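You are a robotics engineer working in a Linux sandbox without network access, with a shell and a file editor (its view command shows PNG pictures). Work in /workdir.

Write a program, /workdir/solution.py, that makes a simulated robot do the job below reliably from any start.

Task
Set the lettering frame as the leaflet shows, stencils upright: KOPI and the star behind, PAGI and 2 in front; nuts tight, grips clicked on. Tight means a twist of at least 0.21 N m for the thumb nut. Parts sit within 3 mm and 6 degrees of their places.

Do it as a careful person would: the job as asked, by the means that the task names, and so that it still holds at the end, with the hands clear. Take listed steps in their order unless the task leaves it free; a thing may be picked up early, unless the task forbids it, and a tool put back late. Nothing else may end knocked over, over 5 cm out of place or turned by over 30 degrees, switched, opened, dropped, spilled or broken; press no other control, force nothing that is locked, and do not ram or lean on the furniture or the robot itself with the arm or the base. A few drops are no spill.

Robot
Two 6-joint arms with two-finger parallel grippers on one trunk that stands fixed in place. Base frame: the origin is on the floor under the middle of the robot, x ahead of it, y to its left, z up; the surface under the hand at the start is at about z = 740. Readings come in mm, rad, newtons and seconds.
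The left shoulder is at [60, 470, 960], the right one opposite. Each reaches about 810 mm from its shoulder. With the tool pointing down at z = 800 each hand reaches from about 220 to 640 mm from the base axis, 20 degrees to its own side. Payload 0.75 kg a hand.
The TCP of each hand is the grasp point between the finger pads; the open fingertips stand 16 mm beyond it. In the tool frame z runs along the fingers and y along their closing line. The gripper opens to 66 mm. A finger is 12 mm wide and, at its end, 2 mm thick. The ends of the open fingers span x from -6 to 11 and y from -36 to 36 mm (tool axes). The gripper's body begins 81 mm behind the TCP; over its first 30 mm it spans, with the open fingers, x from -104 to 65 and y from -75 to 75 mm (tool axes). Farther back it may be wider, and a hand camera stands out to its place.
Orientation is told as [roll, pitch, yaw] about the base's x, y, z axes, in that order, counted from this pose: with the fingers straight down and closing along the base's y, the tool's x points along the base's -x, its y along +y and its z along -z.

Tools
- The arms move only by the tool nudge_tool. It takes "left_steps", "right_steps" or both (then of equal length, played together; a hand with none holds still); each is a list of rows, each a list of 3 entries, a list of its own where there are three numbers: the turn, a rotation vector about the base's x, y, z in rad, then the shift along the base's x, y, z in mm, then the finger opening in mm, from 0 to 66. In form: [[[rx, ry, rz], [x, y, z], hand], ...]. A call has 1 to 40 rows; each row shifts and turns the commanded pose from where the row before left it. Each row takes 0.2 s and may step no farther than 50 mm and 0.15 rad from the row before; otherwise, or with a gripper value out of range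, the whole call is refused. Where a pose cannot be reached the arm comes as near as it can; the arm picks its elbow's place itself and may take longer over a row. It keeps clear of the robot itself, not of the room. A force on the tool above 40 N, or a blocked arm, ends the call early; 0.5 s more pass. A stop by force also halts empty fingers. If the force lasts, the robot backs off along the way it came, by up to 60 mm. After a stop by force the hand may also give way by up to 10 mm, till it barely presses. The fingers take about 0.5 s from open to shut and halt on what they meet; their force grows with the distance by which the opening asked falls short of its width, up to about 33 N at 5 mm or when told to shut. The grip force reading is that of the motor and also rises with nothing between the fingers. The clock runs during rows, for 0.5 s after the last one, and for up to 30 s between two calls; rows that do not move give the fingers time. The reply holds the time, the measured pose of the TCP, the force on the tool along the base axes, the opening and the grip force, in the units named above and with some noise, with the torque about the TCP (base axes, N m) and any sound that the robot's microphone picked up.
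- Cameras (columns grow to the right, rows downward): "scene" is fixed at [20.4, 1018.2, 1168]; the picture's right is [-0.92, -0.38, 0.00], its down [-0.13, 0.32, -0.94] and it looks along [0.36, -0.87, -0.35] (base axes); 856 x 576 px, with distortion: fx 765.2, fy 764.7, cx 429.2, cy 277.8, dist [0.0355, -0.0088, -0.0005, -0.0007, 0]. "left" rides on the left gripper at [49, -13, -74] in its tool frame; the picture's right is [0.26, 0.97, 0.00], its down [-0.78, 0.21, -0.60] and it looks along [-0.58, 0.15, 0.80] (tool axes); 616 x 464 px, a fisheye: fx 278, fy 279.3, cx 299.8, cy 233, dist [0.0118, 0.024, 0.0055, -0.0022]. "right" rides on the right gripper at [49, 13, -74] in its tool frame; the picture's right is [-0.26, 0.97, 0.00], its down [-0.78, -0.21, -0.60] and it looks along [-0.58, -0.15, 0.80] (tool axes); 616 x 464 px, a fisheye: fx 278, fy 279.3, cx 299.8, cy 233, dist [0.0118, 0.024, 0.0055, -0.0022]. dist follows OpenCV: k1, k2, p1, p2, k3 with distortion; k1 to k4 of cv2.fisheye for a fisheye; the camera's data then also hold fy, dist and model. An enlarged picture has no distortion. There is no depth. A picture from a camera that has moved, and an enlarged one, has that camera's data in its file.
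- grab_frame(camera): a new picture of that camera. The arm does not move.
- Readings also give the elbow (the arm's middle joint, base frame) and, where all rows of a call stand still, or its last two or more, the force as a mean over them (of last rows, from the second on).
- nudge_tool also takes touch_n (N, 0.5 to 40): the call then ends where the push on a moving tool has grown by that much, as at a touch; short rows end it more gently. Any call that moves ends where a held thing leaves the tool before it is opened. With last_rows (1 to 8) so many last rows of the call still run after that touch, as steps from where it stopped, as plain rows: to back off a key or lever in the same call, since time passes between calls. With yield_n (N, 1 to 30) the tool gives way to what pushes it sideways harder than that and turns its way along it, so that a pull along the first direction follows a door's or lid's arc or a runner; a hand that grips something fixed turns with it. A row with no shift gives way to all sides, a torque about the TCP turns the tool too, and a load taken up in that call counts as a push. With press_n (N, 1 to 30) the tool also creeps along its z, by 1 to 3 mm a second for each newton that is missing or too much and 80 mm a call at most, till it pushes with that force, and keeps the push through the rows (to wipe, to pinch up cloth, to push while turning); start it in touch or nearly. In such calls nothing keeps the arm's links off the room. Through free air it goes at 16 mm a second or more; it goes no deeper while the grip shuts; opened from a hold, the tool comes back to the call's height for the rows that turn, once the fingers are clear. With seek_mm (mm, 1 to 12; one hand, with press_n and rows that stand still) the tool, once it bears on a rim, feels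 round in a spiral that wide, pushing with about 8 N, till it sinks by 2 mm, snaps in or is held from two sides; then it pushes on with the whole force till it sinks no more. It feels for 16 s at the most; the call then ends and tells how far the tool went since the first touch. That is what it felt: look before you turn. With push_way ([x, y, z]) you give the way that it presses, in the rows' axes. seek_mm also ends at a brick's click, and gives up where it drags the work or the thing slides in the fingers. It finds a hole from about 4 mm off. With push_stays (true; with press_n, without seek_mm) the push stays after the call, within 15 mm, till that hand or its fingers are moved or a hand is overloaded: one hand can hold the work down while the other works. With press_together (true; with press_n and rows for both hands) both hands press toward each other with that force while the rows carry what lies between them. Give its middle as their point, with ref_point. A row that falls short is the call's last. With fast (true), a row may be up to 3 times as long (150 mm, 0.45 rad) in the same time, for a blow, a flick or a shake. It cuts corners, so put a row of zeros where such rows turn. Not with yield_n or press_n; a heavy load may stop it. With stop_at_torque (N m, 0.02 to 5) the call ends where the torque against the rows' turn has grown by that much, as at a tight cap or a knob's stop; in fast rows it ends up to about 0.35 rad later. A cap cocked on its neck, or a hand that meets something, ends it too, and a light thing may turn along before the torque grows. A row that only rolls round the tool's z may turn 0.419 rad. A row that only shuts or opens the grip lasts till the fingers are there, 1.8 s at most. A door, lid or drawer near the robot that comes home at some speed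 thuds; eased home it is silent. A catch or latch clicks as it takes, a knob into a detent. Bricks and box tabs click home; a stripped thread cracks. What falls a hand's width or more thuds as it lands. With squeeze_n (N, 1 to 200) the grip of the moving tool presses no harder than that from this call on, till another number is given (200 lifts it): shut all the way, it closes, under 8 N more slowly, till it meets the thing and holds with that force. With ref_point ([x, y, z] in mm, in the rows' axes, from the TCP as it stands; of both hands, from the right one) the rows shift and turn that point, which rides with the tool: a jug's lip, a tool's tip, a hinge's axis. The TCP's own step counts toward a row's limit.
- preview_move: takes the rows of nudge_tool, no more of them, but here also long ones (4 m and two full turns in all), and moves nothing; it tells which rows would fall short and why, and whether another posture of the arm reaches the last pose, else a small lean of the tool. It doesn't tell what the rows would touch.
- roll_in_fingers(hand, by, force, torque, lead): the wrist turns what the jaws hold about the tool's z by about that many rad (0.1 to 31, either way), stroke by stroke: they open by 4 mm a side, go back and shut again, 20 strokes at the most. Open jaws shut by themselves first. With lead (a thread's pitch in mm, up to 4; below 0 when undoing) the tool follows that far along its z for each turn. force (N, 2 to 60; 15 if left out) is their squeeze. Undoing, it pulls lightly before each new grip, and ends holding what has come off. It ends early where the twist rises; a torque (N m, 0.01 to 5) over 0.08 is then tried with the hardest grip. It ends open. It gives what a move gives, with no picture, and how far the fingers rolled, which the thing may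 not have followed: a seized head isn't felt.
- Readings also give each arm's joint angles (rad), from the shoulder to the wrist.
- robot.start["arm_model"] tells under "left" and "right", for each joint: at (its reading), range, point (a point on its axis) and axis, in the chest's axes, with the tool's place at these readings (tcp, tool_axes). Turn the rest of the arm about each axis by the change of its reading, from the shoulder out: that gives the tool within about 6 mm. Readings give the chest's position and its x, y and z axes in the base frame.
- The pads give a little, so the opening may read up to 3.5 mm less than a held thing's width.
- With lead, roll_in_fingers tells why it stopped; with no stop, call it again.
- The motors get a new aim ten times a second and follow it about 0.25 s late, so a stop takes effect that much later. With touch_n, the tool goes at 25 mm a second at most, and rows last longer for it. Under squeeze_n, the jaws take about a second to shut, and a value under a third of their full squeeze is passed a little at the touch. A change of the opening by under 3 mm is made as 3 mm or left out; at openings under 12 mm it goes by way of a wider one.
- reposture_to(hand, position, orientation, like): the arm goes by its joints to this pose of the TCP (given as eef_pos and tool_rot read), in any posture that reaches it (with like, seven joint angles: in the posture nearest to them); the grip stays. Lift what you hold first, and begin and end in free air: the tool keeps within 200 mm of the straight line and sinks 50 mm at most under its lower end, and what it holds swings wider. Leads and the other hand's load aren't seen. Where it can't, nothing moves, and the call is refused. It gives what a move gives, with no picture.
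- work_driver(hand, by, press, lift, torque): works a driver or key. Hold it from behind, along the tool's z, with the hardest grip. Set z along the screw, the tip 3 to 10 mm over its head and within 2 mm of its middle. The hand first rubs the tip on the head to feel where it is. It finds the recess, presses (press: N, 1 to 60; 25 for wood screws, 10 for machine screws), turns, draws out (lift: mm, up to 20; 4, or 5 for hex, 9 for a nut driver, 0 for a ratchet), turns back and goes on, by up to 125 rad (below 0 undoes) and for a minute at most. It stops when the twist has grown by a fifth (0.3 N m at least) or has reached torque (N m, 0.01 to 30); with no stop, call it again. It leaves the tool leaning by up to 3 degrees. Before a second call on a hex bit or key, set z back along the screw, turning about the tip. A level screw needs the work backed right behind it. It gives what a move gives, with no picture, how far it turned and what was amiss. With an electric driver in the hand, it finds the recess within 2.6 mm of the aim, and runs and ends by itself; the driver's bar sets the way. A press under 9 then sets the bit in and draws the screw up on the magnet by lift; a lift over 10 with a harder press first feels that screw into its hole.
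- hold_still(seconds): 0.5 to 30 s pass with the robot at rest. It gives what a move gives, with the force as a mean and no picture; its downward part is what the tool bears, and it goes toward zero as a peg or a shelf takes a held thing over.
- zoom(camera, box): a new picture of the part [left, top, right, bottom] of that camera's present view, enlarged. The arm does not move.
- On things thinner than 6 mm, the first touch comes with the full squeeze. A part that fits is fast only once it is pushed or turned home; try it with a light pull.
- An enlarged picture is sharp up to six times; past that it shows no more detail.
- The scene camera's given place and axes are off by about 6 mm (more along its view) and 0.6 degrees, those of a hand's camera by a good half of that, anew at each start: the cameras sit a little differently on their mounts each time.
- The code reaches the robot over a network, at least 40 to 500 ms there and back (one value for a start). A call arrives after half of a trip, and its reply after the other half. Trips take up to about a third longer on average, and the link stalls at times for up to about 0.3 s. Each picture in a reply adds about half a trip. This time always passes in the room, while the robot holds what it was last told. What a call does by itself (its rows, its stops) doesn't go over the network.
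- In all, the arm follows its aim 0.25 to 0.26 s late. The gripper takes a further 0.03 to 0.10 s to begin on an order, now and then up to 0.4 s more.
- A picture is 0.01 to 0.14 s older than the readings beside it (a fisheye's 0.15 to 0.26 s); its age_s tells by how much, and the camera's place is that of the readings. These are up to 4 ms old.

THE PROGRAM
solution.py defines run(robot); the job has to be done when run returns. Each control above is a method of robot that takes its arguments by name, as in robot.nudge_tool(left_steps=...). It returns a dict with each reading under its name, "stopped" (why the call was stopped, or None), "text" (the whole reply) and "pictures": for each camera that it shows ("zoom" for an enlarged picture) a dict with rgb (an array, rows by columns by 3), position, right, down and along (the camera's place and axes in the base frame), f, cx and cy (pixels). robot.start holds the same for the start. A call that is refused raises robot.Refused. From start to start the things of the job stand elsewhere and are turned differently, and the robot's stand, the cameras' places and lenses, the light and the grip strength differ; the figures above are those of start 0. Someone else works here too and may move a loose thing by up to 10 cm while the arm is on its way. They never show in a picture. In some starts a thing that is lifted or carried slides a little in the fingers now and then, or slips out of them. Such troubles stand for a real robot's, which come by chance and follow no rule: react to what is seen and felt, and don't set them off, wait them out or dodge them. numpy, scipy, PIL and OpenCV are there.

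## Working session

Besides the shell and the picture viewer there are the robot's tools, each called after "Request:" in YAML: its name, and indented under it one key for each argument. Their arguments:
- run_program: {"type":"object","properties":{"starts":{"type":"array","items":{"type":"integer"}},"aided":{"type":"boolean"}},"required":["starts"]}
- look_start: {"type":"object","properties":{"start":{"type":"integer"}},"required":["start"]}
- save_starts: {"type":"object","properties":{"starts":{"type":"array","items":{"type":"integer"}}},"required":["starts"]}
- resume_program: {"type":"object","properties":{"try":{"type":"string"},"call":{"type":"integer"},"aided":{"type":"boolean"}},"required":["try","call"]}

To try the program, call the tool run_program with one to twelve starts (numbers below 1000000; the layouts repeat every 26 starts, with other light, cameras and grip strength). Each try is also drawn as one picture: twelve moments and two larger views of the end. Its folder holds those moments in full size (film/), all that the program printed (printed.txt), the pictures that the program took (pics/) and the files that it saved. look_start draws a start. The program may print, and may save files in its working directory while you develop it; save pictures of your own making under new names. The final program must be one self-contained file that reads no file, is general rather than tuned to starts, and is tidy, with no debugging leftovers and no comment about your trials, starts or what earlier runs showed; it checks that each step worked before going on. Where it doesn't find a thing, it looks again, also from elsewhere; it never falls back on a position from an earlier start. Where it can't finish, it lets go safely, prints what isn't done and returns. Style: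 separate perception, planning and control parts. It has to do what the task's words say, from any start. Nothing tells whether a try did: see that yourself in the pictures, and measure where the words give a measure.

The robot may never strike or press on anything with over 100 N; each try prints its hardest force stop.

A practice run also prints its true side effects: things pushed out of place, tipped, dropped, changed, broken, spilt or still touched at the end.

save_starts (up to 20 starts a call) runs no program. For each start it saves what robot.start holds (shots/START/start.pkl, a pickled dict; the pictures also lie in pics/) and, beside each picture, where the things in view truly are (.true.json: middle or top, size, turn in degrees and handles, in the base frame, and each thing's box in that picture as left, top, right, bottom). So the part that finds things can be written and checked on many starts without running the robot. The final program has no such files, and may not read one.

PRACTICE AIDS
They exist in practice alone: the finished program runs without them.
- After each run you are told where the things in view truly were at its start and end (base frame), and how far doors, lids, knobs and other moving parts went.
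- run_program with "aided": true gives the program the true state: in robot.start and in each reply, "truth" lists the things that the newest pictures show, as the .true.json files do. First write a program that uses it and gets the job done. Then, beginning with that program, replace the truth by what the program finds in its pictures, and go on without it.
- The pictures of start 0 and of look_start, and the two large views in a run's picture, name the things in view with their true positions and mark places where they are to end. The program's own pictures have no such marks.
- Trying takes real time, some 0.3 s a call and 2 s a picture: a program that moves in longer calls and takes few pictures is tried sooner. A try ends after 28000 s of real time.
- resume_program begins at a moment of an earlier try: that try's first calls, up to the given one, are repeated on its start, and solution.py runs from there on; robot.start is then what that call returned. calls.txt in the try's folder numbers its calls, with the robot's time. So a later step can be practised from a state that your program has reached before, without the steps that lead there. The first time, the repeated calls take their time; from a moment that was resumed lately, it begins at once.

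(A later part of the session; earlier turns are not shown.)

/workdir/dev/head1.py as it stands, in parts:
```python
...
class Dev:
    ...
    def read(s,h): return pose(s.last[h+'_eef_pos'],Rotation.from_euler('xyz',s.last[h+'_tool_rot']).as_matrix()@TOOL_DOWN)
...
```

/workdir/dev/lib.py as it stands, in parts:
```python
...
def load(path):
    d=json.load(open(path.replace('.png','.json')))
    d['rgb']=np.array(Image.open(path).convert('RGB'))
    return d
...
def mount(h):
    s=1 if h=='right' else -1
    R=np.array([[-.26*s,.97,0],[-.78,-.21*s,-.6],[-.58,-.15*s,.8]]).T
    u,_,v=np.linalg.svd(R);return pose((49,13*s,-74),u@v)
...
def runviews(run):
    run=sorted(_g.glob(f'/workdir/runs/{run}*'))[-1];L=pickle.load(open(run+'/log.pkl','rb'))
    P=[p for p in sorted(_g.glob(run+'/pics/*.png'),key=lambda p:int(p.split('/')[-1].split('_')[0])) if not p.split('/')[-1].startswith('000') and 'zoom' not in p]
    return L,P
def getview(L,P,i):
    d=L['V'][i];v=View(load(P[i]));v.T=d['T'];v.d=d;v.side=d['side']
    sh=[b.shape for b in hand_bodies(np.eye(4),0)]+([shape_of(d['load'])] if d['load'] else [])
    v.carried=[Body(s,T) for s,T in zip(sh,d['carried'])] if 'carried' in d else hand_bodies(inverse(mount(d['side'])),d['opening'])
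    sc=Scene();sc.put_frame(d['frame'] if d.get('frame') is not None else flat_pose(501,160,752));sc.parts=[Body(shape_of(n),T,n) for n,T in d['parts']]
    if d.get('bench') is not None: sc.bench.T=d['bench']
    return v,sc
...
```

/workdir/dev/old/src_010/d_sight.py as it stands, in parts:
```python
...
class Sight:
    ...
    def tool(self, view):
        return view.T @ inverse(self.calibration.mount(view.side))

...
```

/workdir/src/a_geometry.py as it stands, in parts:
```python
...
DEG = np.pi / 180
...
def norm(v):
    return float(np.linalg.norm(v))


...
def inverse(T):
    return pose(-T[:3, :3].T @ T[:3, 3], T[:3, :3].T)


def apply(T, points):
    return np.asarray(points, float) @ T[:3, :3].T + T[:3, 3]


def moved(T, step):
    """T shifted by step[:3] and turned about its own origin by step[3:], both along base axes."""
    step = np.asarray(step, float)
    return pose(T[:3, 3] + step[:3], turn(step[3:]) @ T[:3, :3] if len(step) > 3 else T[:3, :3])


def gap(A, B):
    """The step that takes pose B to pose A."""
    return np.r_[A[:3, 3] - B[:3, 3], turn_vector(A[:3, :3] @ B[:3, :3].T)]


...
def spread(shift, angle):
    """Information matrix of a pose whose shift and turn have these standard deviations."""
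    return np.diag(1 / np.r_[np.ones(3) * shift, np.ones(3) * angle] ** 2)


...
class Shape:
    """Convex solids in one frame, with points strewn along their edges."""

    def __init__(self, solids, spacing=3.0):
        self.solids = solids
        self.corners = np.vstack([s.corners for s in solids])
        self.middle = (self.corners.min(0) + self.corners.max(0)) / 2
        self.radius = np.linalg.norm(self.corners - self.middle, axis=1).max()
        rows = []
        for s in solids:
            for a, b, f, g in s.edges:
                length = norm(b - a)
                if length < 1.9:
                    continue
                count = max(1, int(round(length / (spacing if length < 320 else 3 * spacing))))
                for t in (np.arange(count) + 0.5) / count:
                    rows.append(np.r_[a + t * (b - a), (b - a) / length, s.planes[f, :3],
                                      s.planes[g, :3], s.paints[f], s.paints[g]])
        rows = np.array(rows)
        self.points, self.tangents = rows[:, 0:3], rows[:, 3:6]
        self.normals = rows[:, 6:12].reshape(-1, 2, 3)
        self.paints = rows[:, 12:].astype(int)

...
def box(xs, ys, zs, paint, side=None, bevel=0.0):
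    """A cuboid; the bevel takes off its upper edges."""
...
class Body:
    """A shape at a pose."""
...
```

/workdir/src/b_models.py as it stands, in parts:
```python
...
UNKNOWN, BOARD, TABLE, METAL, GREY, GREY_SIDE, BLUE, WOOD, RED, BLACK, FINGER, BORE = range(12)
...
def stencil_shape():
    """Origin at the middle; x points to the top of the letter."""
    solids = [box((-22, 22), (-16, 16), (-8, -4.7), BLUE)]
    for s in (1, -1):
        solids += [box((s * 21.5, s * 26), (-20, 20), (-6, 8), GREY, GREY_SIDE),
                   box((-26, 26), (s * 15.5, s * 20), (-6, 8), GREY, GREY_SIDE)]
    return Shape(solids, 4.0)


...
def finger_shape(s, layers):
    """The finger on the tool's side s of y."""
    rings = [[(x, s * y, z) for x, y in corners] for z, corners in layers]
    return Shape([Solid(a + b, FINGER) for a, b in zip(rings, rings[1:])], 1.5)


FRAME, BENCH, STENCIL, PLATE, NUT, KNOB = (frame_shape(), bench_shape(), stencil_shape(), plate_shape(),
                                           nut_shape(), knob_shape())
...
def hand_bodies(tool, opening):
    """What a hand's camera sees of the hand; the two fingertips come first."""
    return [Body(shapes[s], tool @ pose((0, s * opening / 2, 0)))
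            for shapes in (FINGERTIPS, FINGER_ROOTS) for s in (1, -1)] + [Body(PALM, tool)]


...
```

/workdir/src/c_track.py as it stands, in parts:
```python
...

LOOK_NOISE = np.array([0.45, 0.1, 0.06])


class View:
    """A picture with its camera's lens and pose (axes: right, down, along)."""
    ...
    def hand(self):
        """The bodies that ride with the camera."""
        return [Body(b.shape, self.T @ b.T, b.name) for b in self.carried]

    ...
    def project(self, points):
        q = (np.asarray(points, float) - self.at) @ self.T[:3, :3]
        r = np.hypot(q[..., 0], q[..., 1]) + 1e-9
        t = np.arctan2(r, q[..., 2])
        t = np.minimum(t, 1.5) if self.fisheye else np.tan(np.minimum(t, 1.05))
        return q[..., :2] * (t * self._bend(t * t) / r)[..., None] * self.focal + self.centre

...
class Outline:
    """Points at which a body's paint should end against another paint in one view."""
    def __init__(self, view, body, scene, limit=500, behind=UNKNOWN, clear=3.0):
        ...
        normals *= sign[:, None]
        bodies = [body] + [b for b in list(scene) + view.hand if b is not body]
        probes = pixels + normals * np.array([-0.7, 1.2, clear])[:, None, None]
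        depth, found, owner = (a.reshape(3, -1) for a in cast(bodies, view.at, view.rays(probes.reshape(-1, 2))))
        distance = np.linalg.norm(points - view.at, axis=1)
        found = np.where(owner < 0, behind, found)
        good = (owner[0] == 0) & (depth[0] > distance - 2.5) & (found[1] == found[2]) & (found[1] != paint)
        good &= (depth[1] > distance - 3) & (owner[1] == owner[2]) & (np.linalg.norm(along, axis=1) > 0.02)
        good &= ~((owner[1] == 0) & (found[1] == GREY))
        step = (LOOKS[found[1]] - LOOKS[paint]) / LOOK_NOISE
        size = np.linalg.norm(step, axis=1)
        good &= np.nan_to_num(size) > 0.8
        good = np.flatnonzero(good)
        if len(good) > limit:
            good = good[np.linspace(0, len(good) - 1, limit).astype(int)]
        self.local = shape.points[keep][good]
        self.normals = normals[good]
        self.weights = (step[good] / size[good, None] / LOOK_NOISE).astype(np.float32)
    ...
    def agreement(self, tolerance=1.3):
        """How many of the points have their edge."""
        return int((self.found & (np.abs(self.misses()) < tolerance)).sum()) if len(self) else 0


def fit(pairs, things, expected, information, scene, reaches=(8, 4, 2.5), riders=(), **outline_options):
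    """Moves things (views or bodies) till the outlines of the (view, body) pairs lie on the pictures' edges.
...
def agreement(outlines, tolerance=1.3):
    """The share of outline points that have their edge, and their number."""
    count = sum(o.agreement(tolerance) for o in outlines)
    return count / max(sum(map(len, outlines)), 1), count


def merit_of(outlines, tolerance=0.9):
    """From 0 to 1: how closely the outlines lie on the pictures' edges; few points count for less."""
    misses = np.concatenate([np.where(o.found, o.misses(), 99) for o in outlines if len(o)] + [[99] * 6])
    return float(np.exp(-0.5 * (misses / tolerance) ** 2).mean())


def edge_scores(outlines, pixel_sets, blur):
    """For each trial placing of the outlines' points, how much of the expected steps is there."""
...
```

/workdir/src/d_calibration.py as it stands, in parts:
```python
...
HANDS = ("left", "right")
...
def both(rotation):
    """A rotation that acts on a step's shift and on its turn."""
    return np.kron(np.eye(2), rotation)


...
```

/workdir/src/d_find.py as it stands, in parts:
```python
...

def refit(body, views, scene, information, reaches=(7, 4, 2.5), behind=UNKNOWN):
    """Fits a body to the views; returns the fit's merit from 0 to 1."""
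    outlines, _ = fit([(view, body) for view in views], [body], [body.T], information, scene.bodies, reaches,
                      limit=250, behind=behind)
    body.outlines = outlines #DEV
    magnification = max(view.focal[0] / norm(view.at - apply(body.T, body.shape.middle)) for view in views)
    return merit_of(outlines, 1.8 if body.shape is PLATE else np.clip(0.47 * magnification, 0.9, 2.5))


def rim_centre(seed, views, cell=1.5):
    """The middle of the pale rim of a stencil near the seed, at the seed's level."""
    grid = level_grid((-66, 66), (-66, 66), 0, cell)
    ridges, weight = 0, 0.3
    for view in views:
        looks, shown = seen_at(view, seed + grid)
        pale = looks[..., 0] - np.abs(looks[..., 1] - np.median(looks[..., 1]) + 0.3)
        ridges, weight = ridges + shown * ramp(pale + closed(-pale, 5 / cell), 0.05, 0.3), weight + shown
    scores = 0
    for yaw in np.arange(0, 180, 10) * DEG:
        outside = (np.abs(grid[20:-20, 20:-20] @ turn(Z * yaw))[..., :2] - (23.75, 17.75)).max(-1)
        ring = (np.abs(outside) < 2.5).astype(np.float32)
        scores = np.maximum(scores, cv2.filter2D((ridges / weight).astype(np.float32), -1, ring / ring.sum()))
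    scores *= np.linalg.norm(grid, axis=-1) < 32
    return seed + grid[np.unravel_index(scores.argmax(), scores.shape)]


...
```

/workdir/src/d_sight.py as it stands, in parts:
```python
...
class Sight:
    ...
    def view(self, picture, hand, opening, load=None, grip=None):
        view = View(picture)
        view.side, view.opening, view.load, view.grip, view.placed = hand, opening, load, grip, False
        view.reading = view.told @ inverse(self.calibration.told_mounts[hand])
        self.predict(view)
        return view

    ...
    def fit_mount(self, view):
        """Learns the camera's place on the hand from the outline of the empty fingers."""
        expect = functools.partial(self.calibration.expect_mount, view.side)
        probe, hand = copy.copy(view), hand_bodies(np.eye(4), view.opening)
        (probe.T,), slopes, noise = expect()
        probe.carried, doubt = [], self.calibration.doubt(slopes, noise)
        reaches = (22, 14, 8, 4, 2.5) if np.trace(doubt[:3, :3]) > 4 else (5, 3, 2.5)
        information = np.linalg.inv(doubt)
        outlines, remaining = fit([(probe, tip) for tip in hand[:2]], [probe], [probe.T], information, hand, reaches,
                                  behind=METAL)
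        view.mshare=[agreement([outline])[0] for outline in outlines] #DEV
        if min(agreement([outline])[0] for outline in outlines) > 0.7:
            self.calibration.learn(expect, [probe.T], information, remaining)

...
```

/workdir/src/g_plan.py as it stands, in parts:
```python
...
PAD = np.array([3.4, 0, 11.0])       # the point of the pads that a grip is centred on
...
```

View /workdir/dev/a.png

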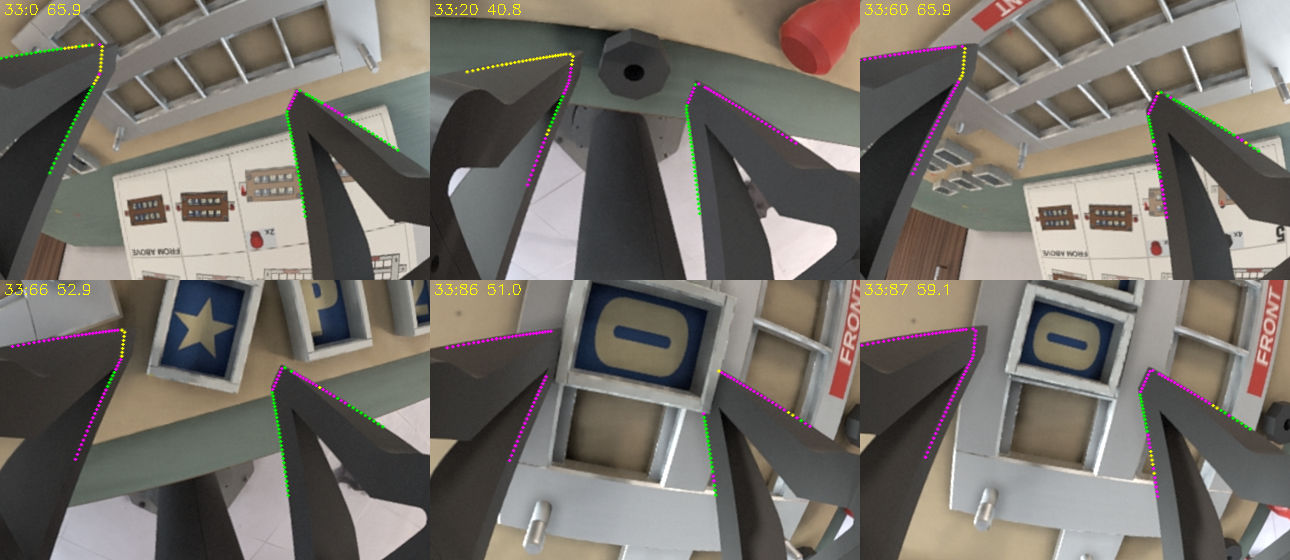

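```bash
cd /workdir && cp -r src dev/old/src_031 && python3 - <<'E'
p='src/c_track.py';s=open(p).read()
s=s.replace("""        good &= ~((owner[1] == 0) & (found[1] == GREY))
""","""        good &= (found[0] != found[1]) & ~((owner[1] == 0) & (found[1] == GREY))
""")
s=s.replace("""LOOK_NOISE = np.array([0.45, 0.1, 0.06])
""","""LOOK_NOISE = np.array([0.45, 0.1, 0.06])
SCATTER = np.random.default_rng(0).standard_normal((1500, 6)) * np.linspace(0.7, 2, 1500)[:, None]
""")
s+='''

def promising_poses(thing, pairs, information, scene, count, **outline_options):
    """So many poses of a thing, about as far off as the information allows, at which the edges match best."""
    outlines = [o for o in (Outline(view, body, scene, 80, **outline_options) for view, body in pairs) if len(o)]
    if not outlines:
        return []
    steps = SCATTER @ np.linalg.cholesky(np.linalg.inv(information)).T
    turns = Rotation.from_rotvec(steps[:, 3:]).as_matrix().swapaxes(1, 2)
    pixels = [o.view.project((apply(o.body.T, o.local) - thing.at) @ turns + thing.at + steps[:, None, :3]) for o in outlines]
    scores = sum(len(o) * edge_scores([o], placings, 4) for o, placings in zip(outlines, pixels))
    pixels, poses = np.hstack(pixels), []
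    for _ in range(count):
        best = scores.argmax()
        poses.append(moved(thing.T, -steps[best] if isinstance(thing, View) else steps[best]))
        scores[np.linalg.norm(pixels - pixels[best], axis=2).mean(1) < 5] = -np.inf
    return poses


def best_fit(thing, pairs, information, scene, reaches, tolerance, starts, **outline_options):
    """Fits one thing from its pose and, unless that fits very well, from so many others around it.

    Returns the best fit's merit, its outlines and the pose's covariance.
    """
    def fit_from(T):
        thing.T = T
        outlines, remaining = fit(pairs, [thing], [expected], information, scene, reaches, **outline_options)
        step = gap(thing.T, expected)
        return merit_of(outlines, tolerance) - 0.001 * (step @ information @ step), outlines, remaining, thing.T

    expected = thing.T
    fits = [fit_from(expected)]
    if starts and fits[0][0] < 0.8:
        thing.T = expected
        fits += map(fit_from, promising_poses(thing, pairs, information, scene, starts, **outline_options))
    *result, thing.T = max(fits, key=lambda result: result[0])
    return result
'''
open(p,'w').write(s)
p='src/b_models.py';s=open(p).read()
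s=s.replace("box((-22, 22), (-16, 16), (-8, -4.7), BLUE)","box((-21.6, 21.6), (-15.6, 15.6), (-8, -4.7), BLUE)")
open(p,'w').write(s)
p='src/d_find.py';s=open(p).read()
a=s.index('def refit(');b=s.index('def rim_centre')
s=s[:a]+'''def refit(body, views, scene, information, reaches=(7, 4, 2.5), behind=UNKNOWN, starts=0):
    """Fits a body to the views; returns the fit's merit from 0 to 1."""
    magnification = max(view.focal[0] / norm(view.at - apply(body.T, body.shape.middle)) for view in views)
    tolerance = max(np.clip(0.47 * magnification, 0.9, 2.5), 1.8 * (body.shape is PLATE))
    merit, body.outlines, _ = best_fit(body, [(view, body) for view in views], information, scene.bodies, reaches, tolerance, starts, limit=250, behind=behind) #DEV
    return merit #DEV
    return best_fit(body, [(view, body) for view in views], information, scene.bodies, reaches, tolerance, starts,
                    limit=250, behind=behind)[0]


'''+s[b:]
open(p,'w').write(s)
E
cat > dev/mountev.py <<'E'
exec(open('/workdir/dev/lib.py').read())
def mfit(v,side,opening,starts):
    v.T=mount(side);v.carried=[];H=hand_bodies(np.eye(4),opening)
    m,O,_=best_fit(v,[(v,t) for t in H[:2]],spread(4,0.6*DEG),H,(10,6,4,2.5) if starts else (22,14,8,4,2.5),0.9,starts,behind=METAL)
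    tip=apply(inverse(v.T),(3,0,14))-apply(inverse(mount(side)),(3,0,14))
    return np.r_[m,min(agreement([o])[0] for o in O),tip]
for s in (28,51,39,35,36,31,33,46):
    L,P=runviews(f'031_start{s}')
    for side in HANDS:
        pics=[f'runs/031_start{s}/pics/000_{side}.png']+[P[i] for i,d in enumerate(L['V']) if d['side']==side and d['opening']>60 and not d['load']][:9]
        for st in (0,5):
            t=time.time();R=np.array([mfit(View(load(p)),side,65.9,st) for p in pics if os.path.exists(p)]);med=np.median(R[:,2:],0);e=np.linalg.norm(R[:,2:]-med,axis=1)
            if st or e.max()>1.2: print(s,side[0],st,med.round(1),' '.join('%.0f/%.0f%s'%(100*r[0],100*r[1],'!%.1f'%x if x>1.2 else '') for r,x in zip(R,e)))
E
python3 dev/mountev.py
```

```text
28 l 0 [-0.5  0.8 -4.3] 89/95 91/97 88/89 91/95 84/87 81/80 84/80 73/79!2.0 70/56!1.8 77/67
28 l 5 [-0.5  0.8 -4.3] 90/95 91/97 88/89 91/95 84/87 81/80 84/80 73/79!2.0 70/56!1.8 77/67
28 r 5 [ 1.5 -0.4  0.5] 90/90 91/95 92/98 92/97 94/100 89/89 86/84 94/100 94/98 80/79
51 l 0 [ 2.5 -0.4  1.3] 87/85 93/98 91/97 91/95 75/61 76/82!8.0 61/46 79/79!8.0 93/98 90/93
51 l 5 [ 2.5 -0.4  1.3] 87/85 80/82!8.0 91/97 91/95 75/61 76/82!8.0 67/67!8.1 90/92 93/98 90/93
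51 r 5 [ 2.3  2.9 -2.3] 83/85 74/74 84/82 82/77 89/90 85/82 90/97 91/97 94/100 72/70
39 l 0 [-2.4 -4.8  4.3] 89/93 91/97 88/95 85/81 69/69 79/71 72/72!9.5 90/93 92/100 90/92
39 l 5 [-2.4 -4.8  4.3] 89/93 91/97 88/95 85/81 69/69 79/71 72/72!9.5 90/93 92/100 90/92
39 r 5 [0.9 0.1 3.7] 83/77 82/85 83/87 91/95 86/89 92/95 83/87 91/97 94/100 86/90
35 l 5 [1.5 3.  3.9] 89/93 93/98 91/97 94/100 83/77 70/62!7.4 85/80 73/56 94/100 85/85
35 r 0 [-0.2  0.4  6.1] 82/79 90/93 93/100 94/100 92/97 93/98 88/89 92/98 89/92 92/100!1.6
35 r 5 [-0.2  0.4  6.1] 82/79 90/93 93/100 94/100 92/97 93/98 87/87 92/98 89/92 92/100!1.6
36 l 0 [1.4 6.1 0.5] 89/95 90/93 92/98 94/100 85/85 81/80 77/79!7.6 43/41!6.9 94/100!1.9 83/84!1.9
36 l 5 [1.5 6.1 0.5] 89/95 90/93 92/98 94/100 85/85 81/80 84/79 76/74!2.1 94/100!1.9 83/84!1.9
36 r 0 [-1.3 -1.9  5.1] 80/77 77/82!8.4 89/92 77/66 94/100 85/82 90/95 91/95 88/87 90/92
36 r 5 [-1.3 -1.9  5.1] 80/77 87/89 89/92 77/66 94/100 85/82 90/95 91/95 88/87 90/92
31 l 5 [-0.1 -2.6 -1. ] 84/90 93/100 85/85 90/95 73/73 79/82!8.9 80/85 89/93 92/97 85/87
31 r 5 [ 2.4 -0.4  2. ] 90/95 82/84 92/100 81/72 84/89 84/77 86/92 94/100 94/100 77/79
33 l 0 [ 1.8 -3.8 -3.6] 86/91 75/69 82/81 85/84 69/72 71/72!8.9 71/70!8.9 80/78 60/50 61/52!8.3
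33 l 5 [ 1.8 -3.8 -3.6] 85/91 75/69 82/81 85/84 70/72 71/72!8.9 71/70!8.9 80/78 60/50 62/52!8.3
33 r 5 [ 0.  -1.2  5. ] 72/67 89/95 87/93 89/92 70/72 82/74 84/90 85/84 89/90 88/92
46 l 5 [-0.2  2.5 -3.6] 87/90 92/100 81/85 94/100 85/82 80/85 79/82 90/93 87/90 90/93
46 r 5 [-0.2 -0.1  1. ] 86/84 82/87 90/95 89/89 89/89 93/98 90/92 90/90 92/97 86/90
```

```bash
cd /workdir && python3 - <<'E'
p='src/a_geometry.py';s=open(p).read()
s=s.replace('''    """Convex solids in one frame, with points strewn along their edges."""

    def __init__(self, solids, spacing=3.0):''','''    """Convex solids in one frame, with points strewn along their edges, at most so many on each."""

    def __init__(self, solids, spacing=3.0, most=200):''')
s=s.replace("count = max(1, int(round(length / (spacing if length < 320 else 3 * spacing))))","count = int(np.clip(round(length / (spacing if length < 320 else 3 * spacing)), 1, most))")
open(p,'w').write(s)
p='src/b_models.py';s=open(p).read()
s=s.replace("for a, b in zip(rings, rings[1:])], 1.5)","for a, b in zip(rings, rings[1:])], 0.6, 17)")
open(p,'w').write(s)
E
grep -c most src/a_geometry.py; python3 dev/mountev.py | cut -c1-120
```

```text
3
28 l 0 [-0.5  0.8 -4.3] 90/96 90/96 87/89 91/96 86/91 66/54!2.9 85/83 78/85!1.8 76/67!1.7 79/70
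28 l 5 [-0.5  0.8 -4.4] 90/96 90/96 87/89 91/96 86/91 72/61 85/83 78/85!1.9 76/67!1.8 79/72
28 r 0 [ 1.5 -0.3  0.4] 89/91 90/94 91/98 91/96 94/100 89/91 87/91 94/100 93/98 68/61!4.8
28 r 5 [ 1.5 -0.3  0.4] 89/91 90/94 91/98 91/96 94/100 89/91 87/91 94/100 93/98 71/59
51 l 0 [ 2.5 -0.4  1.3] 86/83 92/98 91/96 92/96 80/72 67/61!7.6 57/33 83/78 91/96 88/89
51 l 5 [ 2.5 -0.4  1.3] 85/83 92/98 91/96 92/96 80/72 67/61!7.6 58/48!7.7 83/78 91/96 88/89
51 r 5 [ 2.3  2.8 -2.2] 78/78 77/80 82/78 72/57 84/83 86/85 90/96 91/96 93/100 73/70
39 l 0 [-2.4 -4.7  4.3] 89/94 91/96 89/96 81/74 72/77 73/58 64/52!9.2 88/91 92/100 90/94
39 l 5 [-2.4 -4.7  4.3] 89/94 91/96 89/96 80/74 72/77 73/58 64/52!9.2 88/91 92/100 90/94
39 r 5 [0.9 0.  3.8] 83/83 82/91 83/85 91/96 86/87 92/96 77/78 91/96 93/100 86/89
35 l 0 [1.5 3.  3.8] 91/98 91/96 90/96 94/100 86/85 63/39 86/83 55/26!3.9 93/100 74/63
35 l 5 [1.5 3.  3.8] 91/98 91/96 90/96 94/100 86/85 64/50!7.0 86/83 70/50 93/100 74/63
35 r 0 [-0.2  0.4  6.1] 84/85 89/94 93/100 94/100 92/98 93/98 83/85 92/98 82/78 92/98!1.5
35 r 5 [-0.2  0.4  6.1] 84/85 89/94 93/100 94/100 92/98 93/98 83/85 92/98 82/78 92/98!1.5
36 l 0 [1.4 6.1 0.6] 89/96 89/91 91/96 93/100 87/89 72/59 84/80 82/81!2.0 93/100!1.8 81/80!1.8
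36 l 5 [1.4 6.1 0.6] 89/96 89/91 91/96 94/100 87/89 72/59 84/81 81/81!2.0 93/100!1.8 81/80!1.8
36 r 5 [-1.3 -1.9  5.1] 80/85 88/91 87/89 81/74 93/100 87/87 83/87 91/98 84/80 91/94
31 l 5 [-0.1 -2.6 -1. ] 83/89 91/98 86/93 88/93 79/81 69/65!8.4 85/89 87/93 92/98 80/78
31 r 5 [ 2.4 -0.4  1.9] 90/96 83/83 91/96 85/81 83/83 84/80 82/85 93/100 94/100 80/85
33 l 0 [ 1.8 -3.8 -3.7] 84/88 76/67 77/71 87/90 76/80 62/57!8.2 60/51!8.2 70/65 65/61 56/40!7.8
33 l 5 [ 1.8 -3.8 -3.7] 84/88 76/67 78/71 87/90 76/80 64/47!2.6 59/51!8.2 70/65 66/63 56/40!7.9
33 r 5 [ 0.  -1.2  5. ] 76/78 89/93 88/94 89/93 73/76 80/72 77/80 88/91 90/93 90/94
46 l 5 [-0.2  2.5 -3.6] 88/93 91/100 82/89 93/100 86/85 72/70 74/80 86/87 87/93 87/89
46 r 5 [-0.2 -0.1  1. ] 88/89 86/93 89/94 89/91 90/93 93/98 85/83 90/93 89/91 88/94
```

```bash
cd /workdir && sed -i 's/for outline in outlines) > 0.7:/for outline in outlines) > 0.76:/' src/d_sight.py && cat > dev/events.py <<'E'
exec(open('/workdir/dev/lib.py').read())
import re
def events(run):
    """(kind, old merit, view index)"""
    E=[];last=None
    for l in open(f'runs/{run}/said.txt'):
        m=re.match(r'  (seen|grip|seated \S+) ([\d.-]+) .*view (\d+)',l)
        if m: last=int(m[3]);E.append((m[1].split()[0],float(m[2]),last))
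        elif l.startswith('  lies'): E.append(('lies',float(l.split()[1]),last+1))
        elif 'did not stay' in l: E.append(('lies',0.,last+1))
    return E
def target(v,sc):
    p=apply(v.hand[4].T,PAD)-35*Z;return min(sc.parts,key=lambda b:norm(b.at-p))
E
cat > dev/ev1.py <<'E'
exec(open('/workdir/dev/events.py').read())
R={}
for s in (28,51,39,35,36,33,46):
    run=f'031_start{s}';L,P=runviews(run)
    for kind,old,i in events(run):
        if i>=len(L['V']) or kind not in sys.argv[1:]: continue
        v,sc=getview(L,P,i);t=time.time()
        if kind=='grip':
            b=v.hand[-1];v.carried=v.carried[:-1];tool=v.hand[-1].T;T0=b.T.copy();ax=both(tool[:3,:3])
            m=refit(b,[v],sc,ax@spread((2.5,1.2,2.5),np.array([1.5,5,1.5])*DEG)@ax.T,(12,8,4,2.5),METAL,4);d=gap(inverse(tool)@b.T,inverse(tool)@T0)
        else:
            b=target(v,sc);sc.parts.remove(b);T0=b.T.copy();firm=kind!='seated'
            tilt=0.7*DEG if firm and abs(b.T[2,2])>.995 else 5*DEG
            m=refit(b,[v],sc,spread((4,4,1 if firm else 2.5),(tilt,tilt,5*DEG)),starts=4);d=gap(b.T,T0)
        nm={STENCIL:'st',NUT:'nut',KNOB:'knob',PLATE:'plate'}[b.shape];d=d*[1,1,1,57,57,57]
        R.setdefault((kind,nm),[]).append(np.r_[old,m,d,time.time()-t])
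        if m<0.62 or old<.5: print(f'{s}:{i}',kind,nm,old,round(m,2),d.round(1))
for k,r in R.items(): r=np.array(r);print(k,len(r),np.median(r,0).round(2),r[:,2:8].std(0).round(1))
E
python3 dev/ev1.py seen lies
```

```text
Traceback (most recent call last):
  File "/workdir/dev/ev1.py", line 14, in <module>
    m=refit(b,[v],sc,spread((4,4,1 if firm else 2.5),(tilt,tilt,5*DEG)),starts=4);d=gap(b.T,T0)
  File "/workdir/src/d_find.py", line 143, in refit
    merit, body.outlines, _ = best_fit(body, [(view, body) for view in views], information, scene.bodies, reaches, tolerance, starts, limit=250, behind=behind) #DEV
                              ~~~~~~~~^^^^^^^^^^^^^^^^^^^^^^^^^^^^^^^^^^^^^^^^^^^^^^^^^^^^^^^^^^^^^^^^^^^^^^^^^^^^^^^^^^^^^^^^^^^^^^^^^^^^^^^^^^^^^^^^^^^^^^^^^
  File "/workdir/src/c_track.py", line 285, in best_fit
    fits += map(fit_from, promising_poses(thing, pairs, information, scene, starts, **outline_options))
                          ~~~~~~~~~~~~~~~^^^^^^^^^^^^^^^^^^^^^^^^^^^^^^^^^^^^^^^^^^^^^^^^^^^^^^^^^^^^^
  File "/workdir/src/c_track.py", line 255, in promising_poses
    outlines = [o for o in (Outline(view, body, scene, 80, **outline_options) for view, body in pairs) if len(o)]
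                           ^^^^^^^^^^^^^^^^^^^^^^^^^^^^^^^^^^^^^^^^^^^^^^^^^^^^^^^^^^^^^^^^^^^^^^^^^^^
  File "/workdir/src/c_track.py", line 255, in <genexpr>
    outlines = [o for o in (Outline(view, body, scene, 80, **outline_options) for view, body in pairs) if len(o)]
                            ~~~~~~~^^^^^^^^^^^^^^^^^^^^^^^^^^^^^^^^^^^^^^^^^^
TypeError: Outline.__init__() got multiple values for argument 'limit'
```

```bash
cd /workdir && sleep 2; python3 dev/ev1.py grip seated
```

```text
Traceback (most recent call last):
  File "/workdir/dev/ev1.py", line 10, in <module>
    m=refit(b,[v],sc,ax@spread((2.5,1.2,2.5),np.array([1.5,5,1.5])*DEG)@ax.T,(12,8,4,2.5),METAL,4);d=gap(inverse(tool)@b.T,inverse(tool)@T0)
  File "/workdir/src/d_find.py", line 143, in refit
    merit, body.outlines, _ = best_fit(body, [(view, body) for view in views], information, scene.bodies, reaches, tolerance, starts, limit=250, behind=behind) #DEV
                              ~~~~~~~~^^^^^^^^^^^^^^^^^^^^^^^^^^^^^^^^^^^^^^^^^^^^^^^^^^^^^^^^^^^^^^^^^^^^^^^^^^^^^^^^^^^^^^^^^^^^^^^^^^^^^^^^^^^^^^^^^^^^^^^^^
  File "/workdir/src/c_track.py", line 285, in best_fit
    fits += map(fit_from, promising_poses(thing, pairs, information, scene, starts, **outline_options))
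                          ~~~~~~~~~~~~~~~^^^^^^^^^^^^^^^^^^^^^^^^^^^^^^^^^^^^^^^^^^^^^^^^^^^^^^^^^^^^^
  File "/workdir/src/c_track.py", line 255, in promising_poses
    outlines = [o for o in (Outline(view, body, scene, 80, **outline_options) for view, body in pairs) if len(o)]
                           ^^^^^^^^^^^^^^^^^^^^^^^^^^^^^^^^^^^^^^^^^^^^^^^^^^^^^^^^^^^^^^^^^^^^^^^^^^^
  File "/workdir/src/c_track.py", line 255, in <genexpr>
    outlines = [o for o in (Outline(view, body, scene, 80, **outline_options) for view, body in pairs) if len(o)]
                            ~~~~~~~^^^^^^^^^^^^^^^^^^^^^^^^^^^^^^^^^^^^^^^^^^
TypeError: Outline.__init__() got multiple values for argument 'limit'
```

```bash
cd /workdir && python3 - <<'E'
p='src/c_track.py';s=open(p).read()
s=s[:s.index('def promising_poses')]+'''def promising_poses(body, views, scene, information, behind, count):
    """So many poses of a body, about as far off as the information allows, at which its edges match best."""
    outlines = [o for o in (Outline(view, body, scene, 80, behind) for view in views) if len(o)]
    if not outlines:
        return []
    steps = SCATTER @ np.linalg.cholesky(np.linalg.inv(information)).T
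    turns = Rotation.from_rotvec(steps[:, 3:]).as_matrix().swapaxes(1, 2)
    pixels = [o.view.project(o.local @ body.T[:3, :3].T @ turns + body.at + steps[:, None, :3]) for o in outlines]
    scores = sum(len(o) * edge_scores([o], placings, 4) for o, placings in zip(outlines, pixels))
    pixels, poses = np.hstack(pixels), []
    for _ in range(count):
        best = scores.argmax()
        poses.append(moved(body.T, steps[best]))
        scores[np.linalg.norm(pixels - pixels[best], axis=2).mean(1) < 5] = -np.inf
    return poses
'''
open(p,'w').write(s)
p='src/d_find.py';s=open(p).read()
a=s.index('def refit(');b=s.index('def rim_centre')
s=s[:a]+'''def refit(body, views, scene, information, reaches=(7, 4, 2.5), behind=UNKNOWN, starts=0):
    """Fits a body to the views, from its pose and, unless that fits very well, from so many others around it.

    Returns the best fit's merit from 0 to 1.
    """
    def fit_from(T):
        body.T = T
        outlines, _ = fit([(view, body) for view in views], [body], [expected], information, scene.bodies, reaches,
                          limit=250, behind=behind)
        step = gap(body.T, expected)
        body.outlines = outlines #DEV
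        return merit_of(outlines, tolerance) - 0.001 * (step @ information @ step), body.T

    expected = body.T
    magnification = max(view.focal[0] / norm(view.at - apply(body.T, body.shape.middle)) for view in views)
    tolerance = 1.8 if body.shape is PLATE else np.clip(0.47 * magnification, 0.9, 2.5)
    fits = [fit_from(expected)]
    if starts and fits[0][0] < 0.8:
        fits += map(fit_from, promising_poses(Body(body.shape, expected), views, scene.bodies, information, behind, starts))
    merit, body.T = max(fits, key=lambda result: result[0])
    return merit


'''+s[b:]
open(p,'w').write(s)
E
python3 dev/ev1.py seen lies > /tmp/a.txt & python3 dev/ev1.py grip seated > /tmp/b.txt; wait; cat /tmp/a.txt /tmp/b.txt
```

```text
28:101 seen knob 0.06 0.71 [ 6.9 -0.2  0.   2.   1.  -3. ]
51:42 seen st 0.35 0.79 [-3.1  2.9  2.2  0.5 -0.1  1. ]
51:55 seen st 0.45 0.85 [ 1.   3.5 -0.5 -0.2 -0.  -0.4]
51:142 lies st 0.0 0.74 [ 6.1 -0.3  0.4 -0.   0.2 -1.5]
51:193 seen knob 0.13 0.7 [ 4.4 -2.4  0.2 -0.7 -0.2  0.3]
39:58 lies st 0.0 0.53 [1.8 3.8 0.9 0.1 0.  0.3]
39:74 seen st 0.34 0.83 [-0.7  4.  -0.8  0.1  0.7 -0.5]
39:139 seen nut 0.07 0.21 [-10.4   4.   -0.2  -0.   -0.    1.7]
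39:145 lies nut 0.0 0.64 [-5.2 -3.9 -0.7 -3.8  2.4  0.3]
35:26 seen st 0.2 0.86 [ 5.3 -5.  -2.5  0.1 -0.2  0.7]
35:39 seen st 0.0 0.0 [0. 0. 0. 0. 0. 0.]
35:83 seen plate 0.23 0.92 [ 1.1 -6.  -0.6 -0.3  0.3 -0.1]
35:137 seen knob 0.04 0.72 [ 5.1 -2.3  0.2  1.5  0.5 -0.1]
36:75 lies nut 0.0 0.61 [-4.1 -2.8 -0.7 -2.1  3.6  0.5]
36:79 seen nut 0.55 0.57 [-1.5  0.4  0.5 -1.1  3.2  1.4]
36:85 lies nut 0.0 0.56 [-3.3 -1.9 -0.6 -1.6  3.9  0. ]
36:126 seen knob 0.05 0.8 [ 8.2 -1.1  0.5  0.1  0.9 -2.6]
33:22 lies nut 0.0 0.58 [-4.1  0.3  1.   0.1  0.   0.2]
33:26 seen knob 0.08 0.75 [ 2.9  5.1 -0.1  1.1  1.3 -3.7]
33:30 seen knob 0.24 0.7 [-3.4  3.8  0.1 -0.1  2.   0.2]
33:46 seen knob 0.38 0.71 [-3.9 -2.  -0.1  1.4 -1.   0.3]
33:52 lies knob 0.64 0.61 [ 1.1  0.4 -0.   0.   0.1 -0.1]
33:55 lies knob 0.0 0.6 [-1.   2.7  1.  -0.1  0.2  0.5]
33:66 seen st 0.44 0.83 [-1.9 -2.4 -0.5  0.1  0.  -0.1]
46:33 lies st 0.0 0.29 [ 1.1 12.   0.2 -0.  -0.  -7.9]
46:46 seen st 0.36 0.74 [ 1.2  4.2  0.5  0.3 -0.2 -0.6]
46:55 lies st 0.0 0.77 [ 2.2 -7.2  0.2  0.2  0.1 16.4]
('seen', 'st') 109 [ 0.8   0.84  0.1   0.38 -0.29 -0.01 -0.    0.    0.05] [1.1 1.3 1.  0.3 0.3 0.4]
('lies', 'st') 39 [ 0.83  0.81  0.6   0.77  0.15  0.11 -0.02  0.1   0.06] [1.2 2.4 0.8 0.2 0.1 2.9]
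('seen', 'plate') 6 [ 0.81  0.86 -0.23 -0.24  0.12  0.02 -0.02 -0.05  0.15] [0.7 2.4 1.  0.1 0.2 0.1]
('seen', 'nut') 30 [0.76 0.78 0.01 0.09 0.31 0.   0.03 0.03 0.16] [2.2 1.1 0.3 0.8 1.1 0.8]
('seen', 'knob') 23 [ 0.73  0.75  0.31 -0.1   0.11  0.07 -0.02 -0.08  0.13] [2.9 2.  0.3 0.9 0.8 1.4]
('lies', 'knob') 8 [ 0.74  0.71  0.54 -0.78  0.4   0.01  0.04  0.48  0.14] [1.2 1.6 0.3 0.3 0.6 0.7]
('lies', 'nut') 8 [ 0.38  0.65 -2.1  -0.06 -0.31 -0.84  0.02  0.37  0.16] [2.3 2.3 0.8 1.3 1.9 0.5]
51:77 grip st 0.53 0.61 [ 0.4 -0.  -0.1  0.4 -0.7  0.2]
51:141 grip st 0.35 0.74 [ 5.2  0.4  4.3 -1.  -2.1  0.7]
35:15 grip st 0.53 0.54 [-0.9  0.1  0.4 -0.4  1.1  0.6]
35:18 grip st 0.6 0.62 [-0.8  0.   1.3  0.1  2.6 -0.5]
35:107 grip nut 0.35 0.68 [ 0.9 -0.3 -1.2 -0.   3.1  0.4]
36:97 grip nut 0.5 0.57 [-0.5  0.7  0.8 -0.3 -1.7  0.4]
36:131 grip knob 0.56 0.58 [ 0.5 -0.  -0.7 -0.2 -0.2 -0.2]
33:15 grip nut 0.22 0.69 [-0.8  3.  -0.5  0.1  0.   0.2]
33:18 grip nut 0.26 0.65 [-0.6  2.3 -0.6 -0.1 -3.9  0.3]
33:21 grip nut 0.18 0.63 [ 1.7  2.5 -0.9  0.   1.5 -0.2]
33:51 grip knob 0.54 0.55 [-0.   0.3  0.8  0.1 -0.1 -0.2]
33:54 grip knob 0.16 0.75 [ 0.6  2.5 -1.9  0.5 -1.3  0.1]
33:80 grip st 0.45 0.65 [1.1 2.4 0.7 0.8 0.2 0.1]
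33:162 grip st 0.48 0.65 [-1.1  1.7 -0.8  0.4  0.2  0.1]
46:60 grip st 0.5 0.6 [-0.2  0.   0.1  0.5  0.7  0.2]
('grip', 'st') 102 [ 0.68  0.75 -0.24  0.04  0.36 -0.02  0.41  0.03  0.27] [0.9 0.5 1.1 0.6 1.  0.4]
('seated', 'st') 71 [ 0.78  0.82 -0.13 -0.04 -0.02 -0.1  -0.33 -0.04  0.06] [1.  0.8 1.1 1.3 2.4 0.6]
('grip', 'plate') 10 [ 0.88  0.88 -0.28  0.   -0.02 -0.03  0.01  0.    0.07] [0.3 0.1 0.2 0.1 0.2 0.1]
('seated', 'plate') 4 [ 0.89  0.89  0.24  0.02 -0.55  0.14  0.41 -0.06  0.06] [0.6 0.6 1.1 0.1 0.1 0.1]
('grip', 'nut') 29 [ 0.71  0.8  -0.03  0.01 -0.39 -0.04 -1.01 -0.04  0.19] [1.  0.8 1.2 0.1 2.5 0.2]
('grip', 'knob') 16 [ 0.58  0.69  0.44 -0.01 -0.27  0.02 -0.3  -0.01  0.17] [0.4 0.6 1.  0.2 1.3 0.1]
('seated', 'knob') 9 [ 0.76  0.77 -0.15 -0.3  -0.1  -0.18 -0.36  0.07  0.17] [0.6 0.4 0.2 0.4 0.9 0.4]
```

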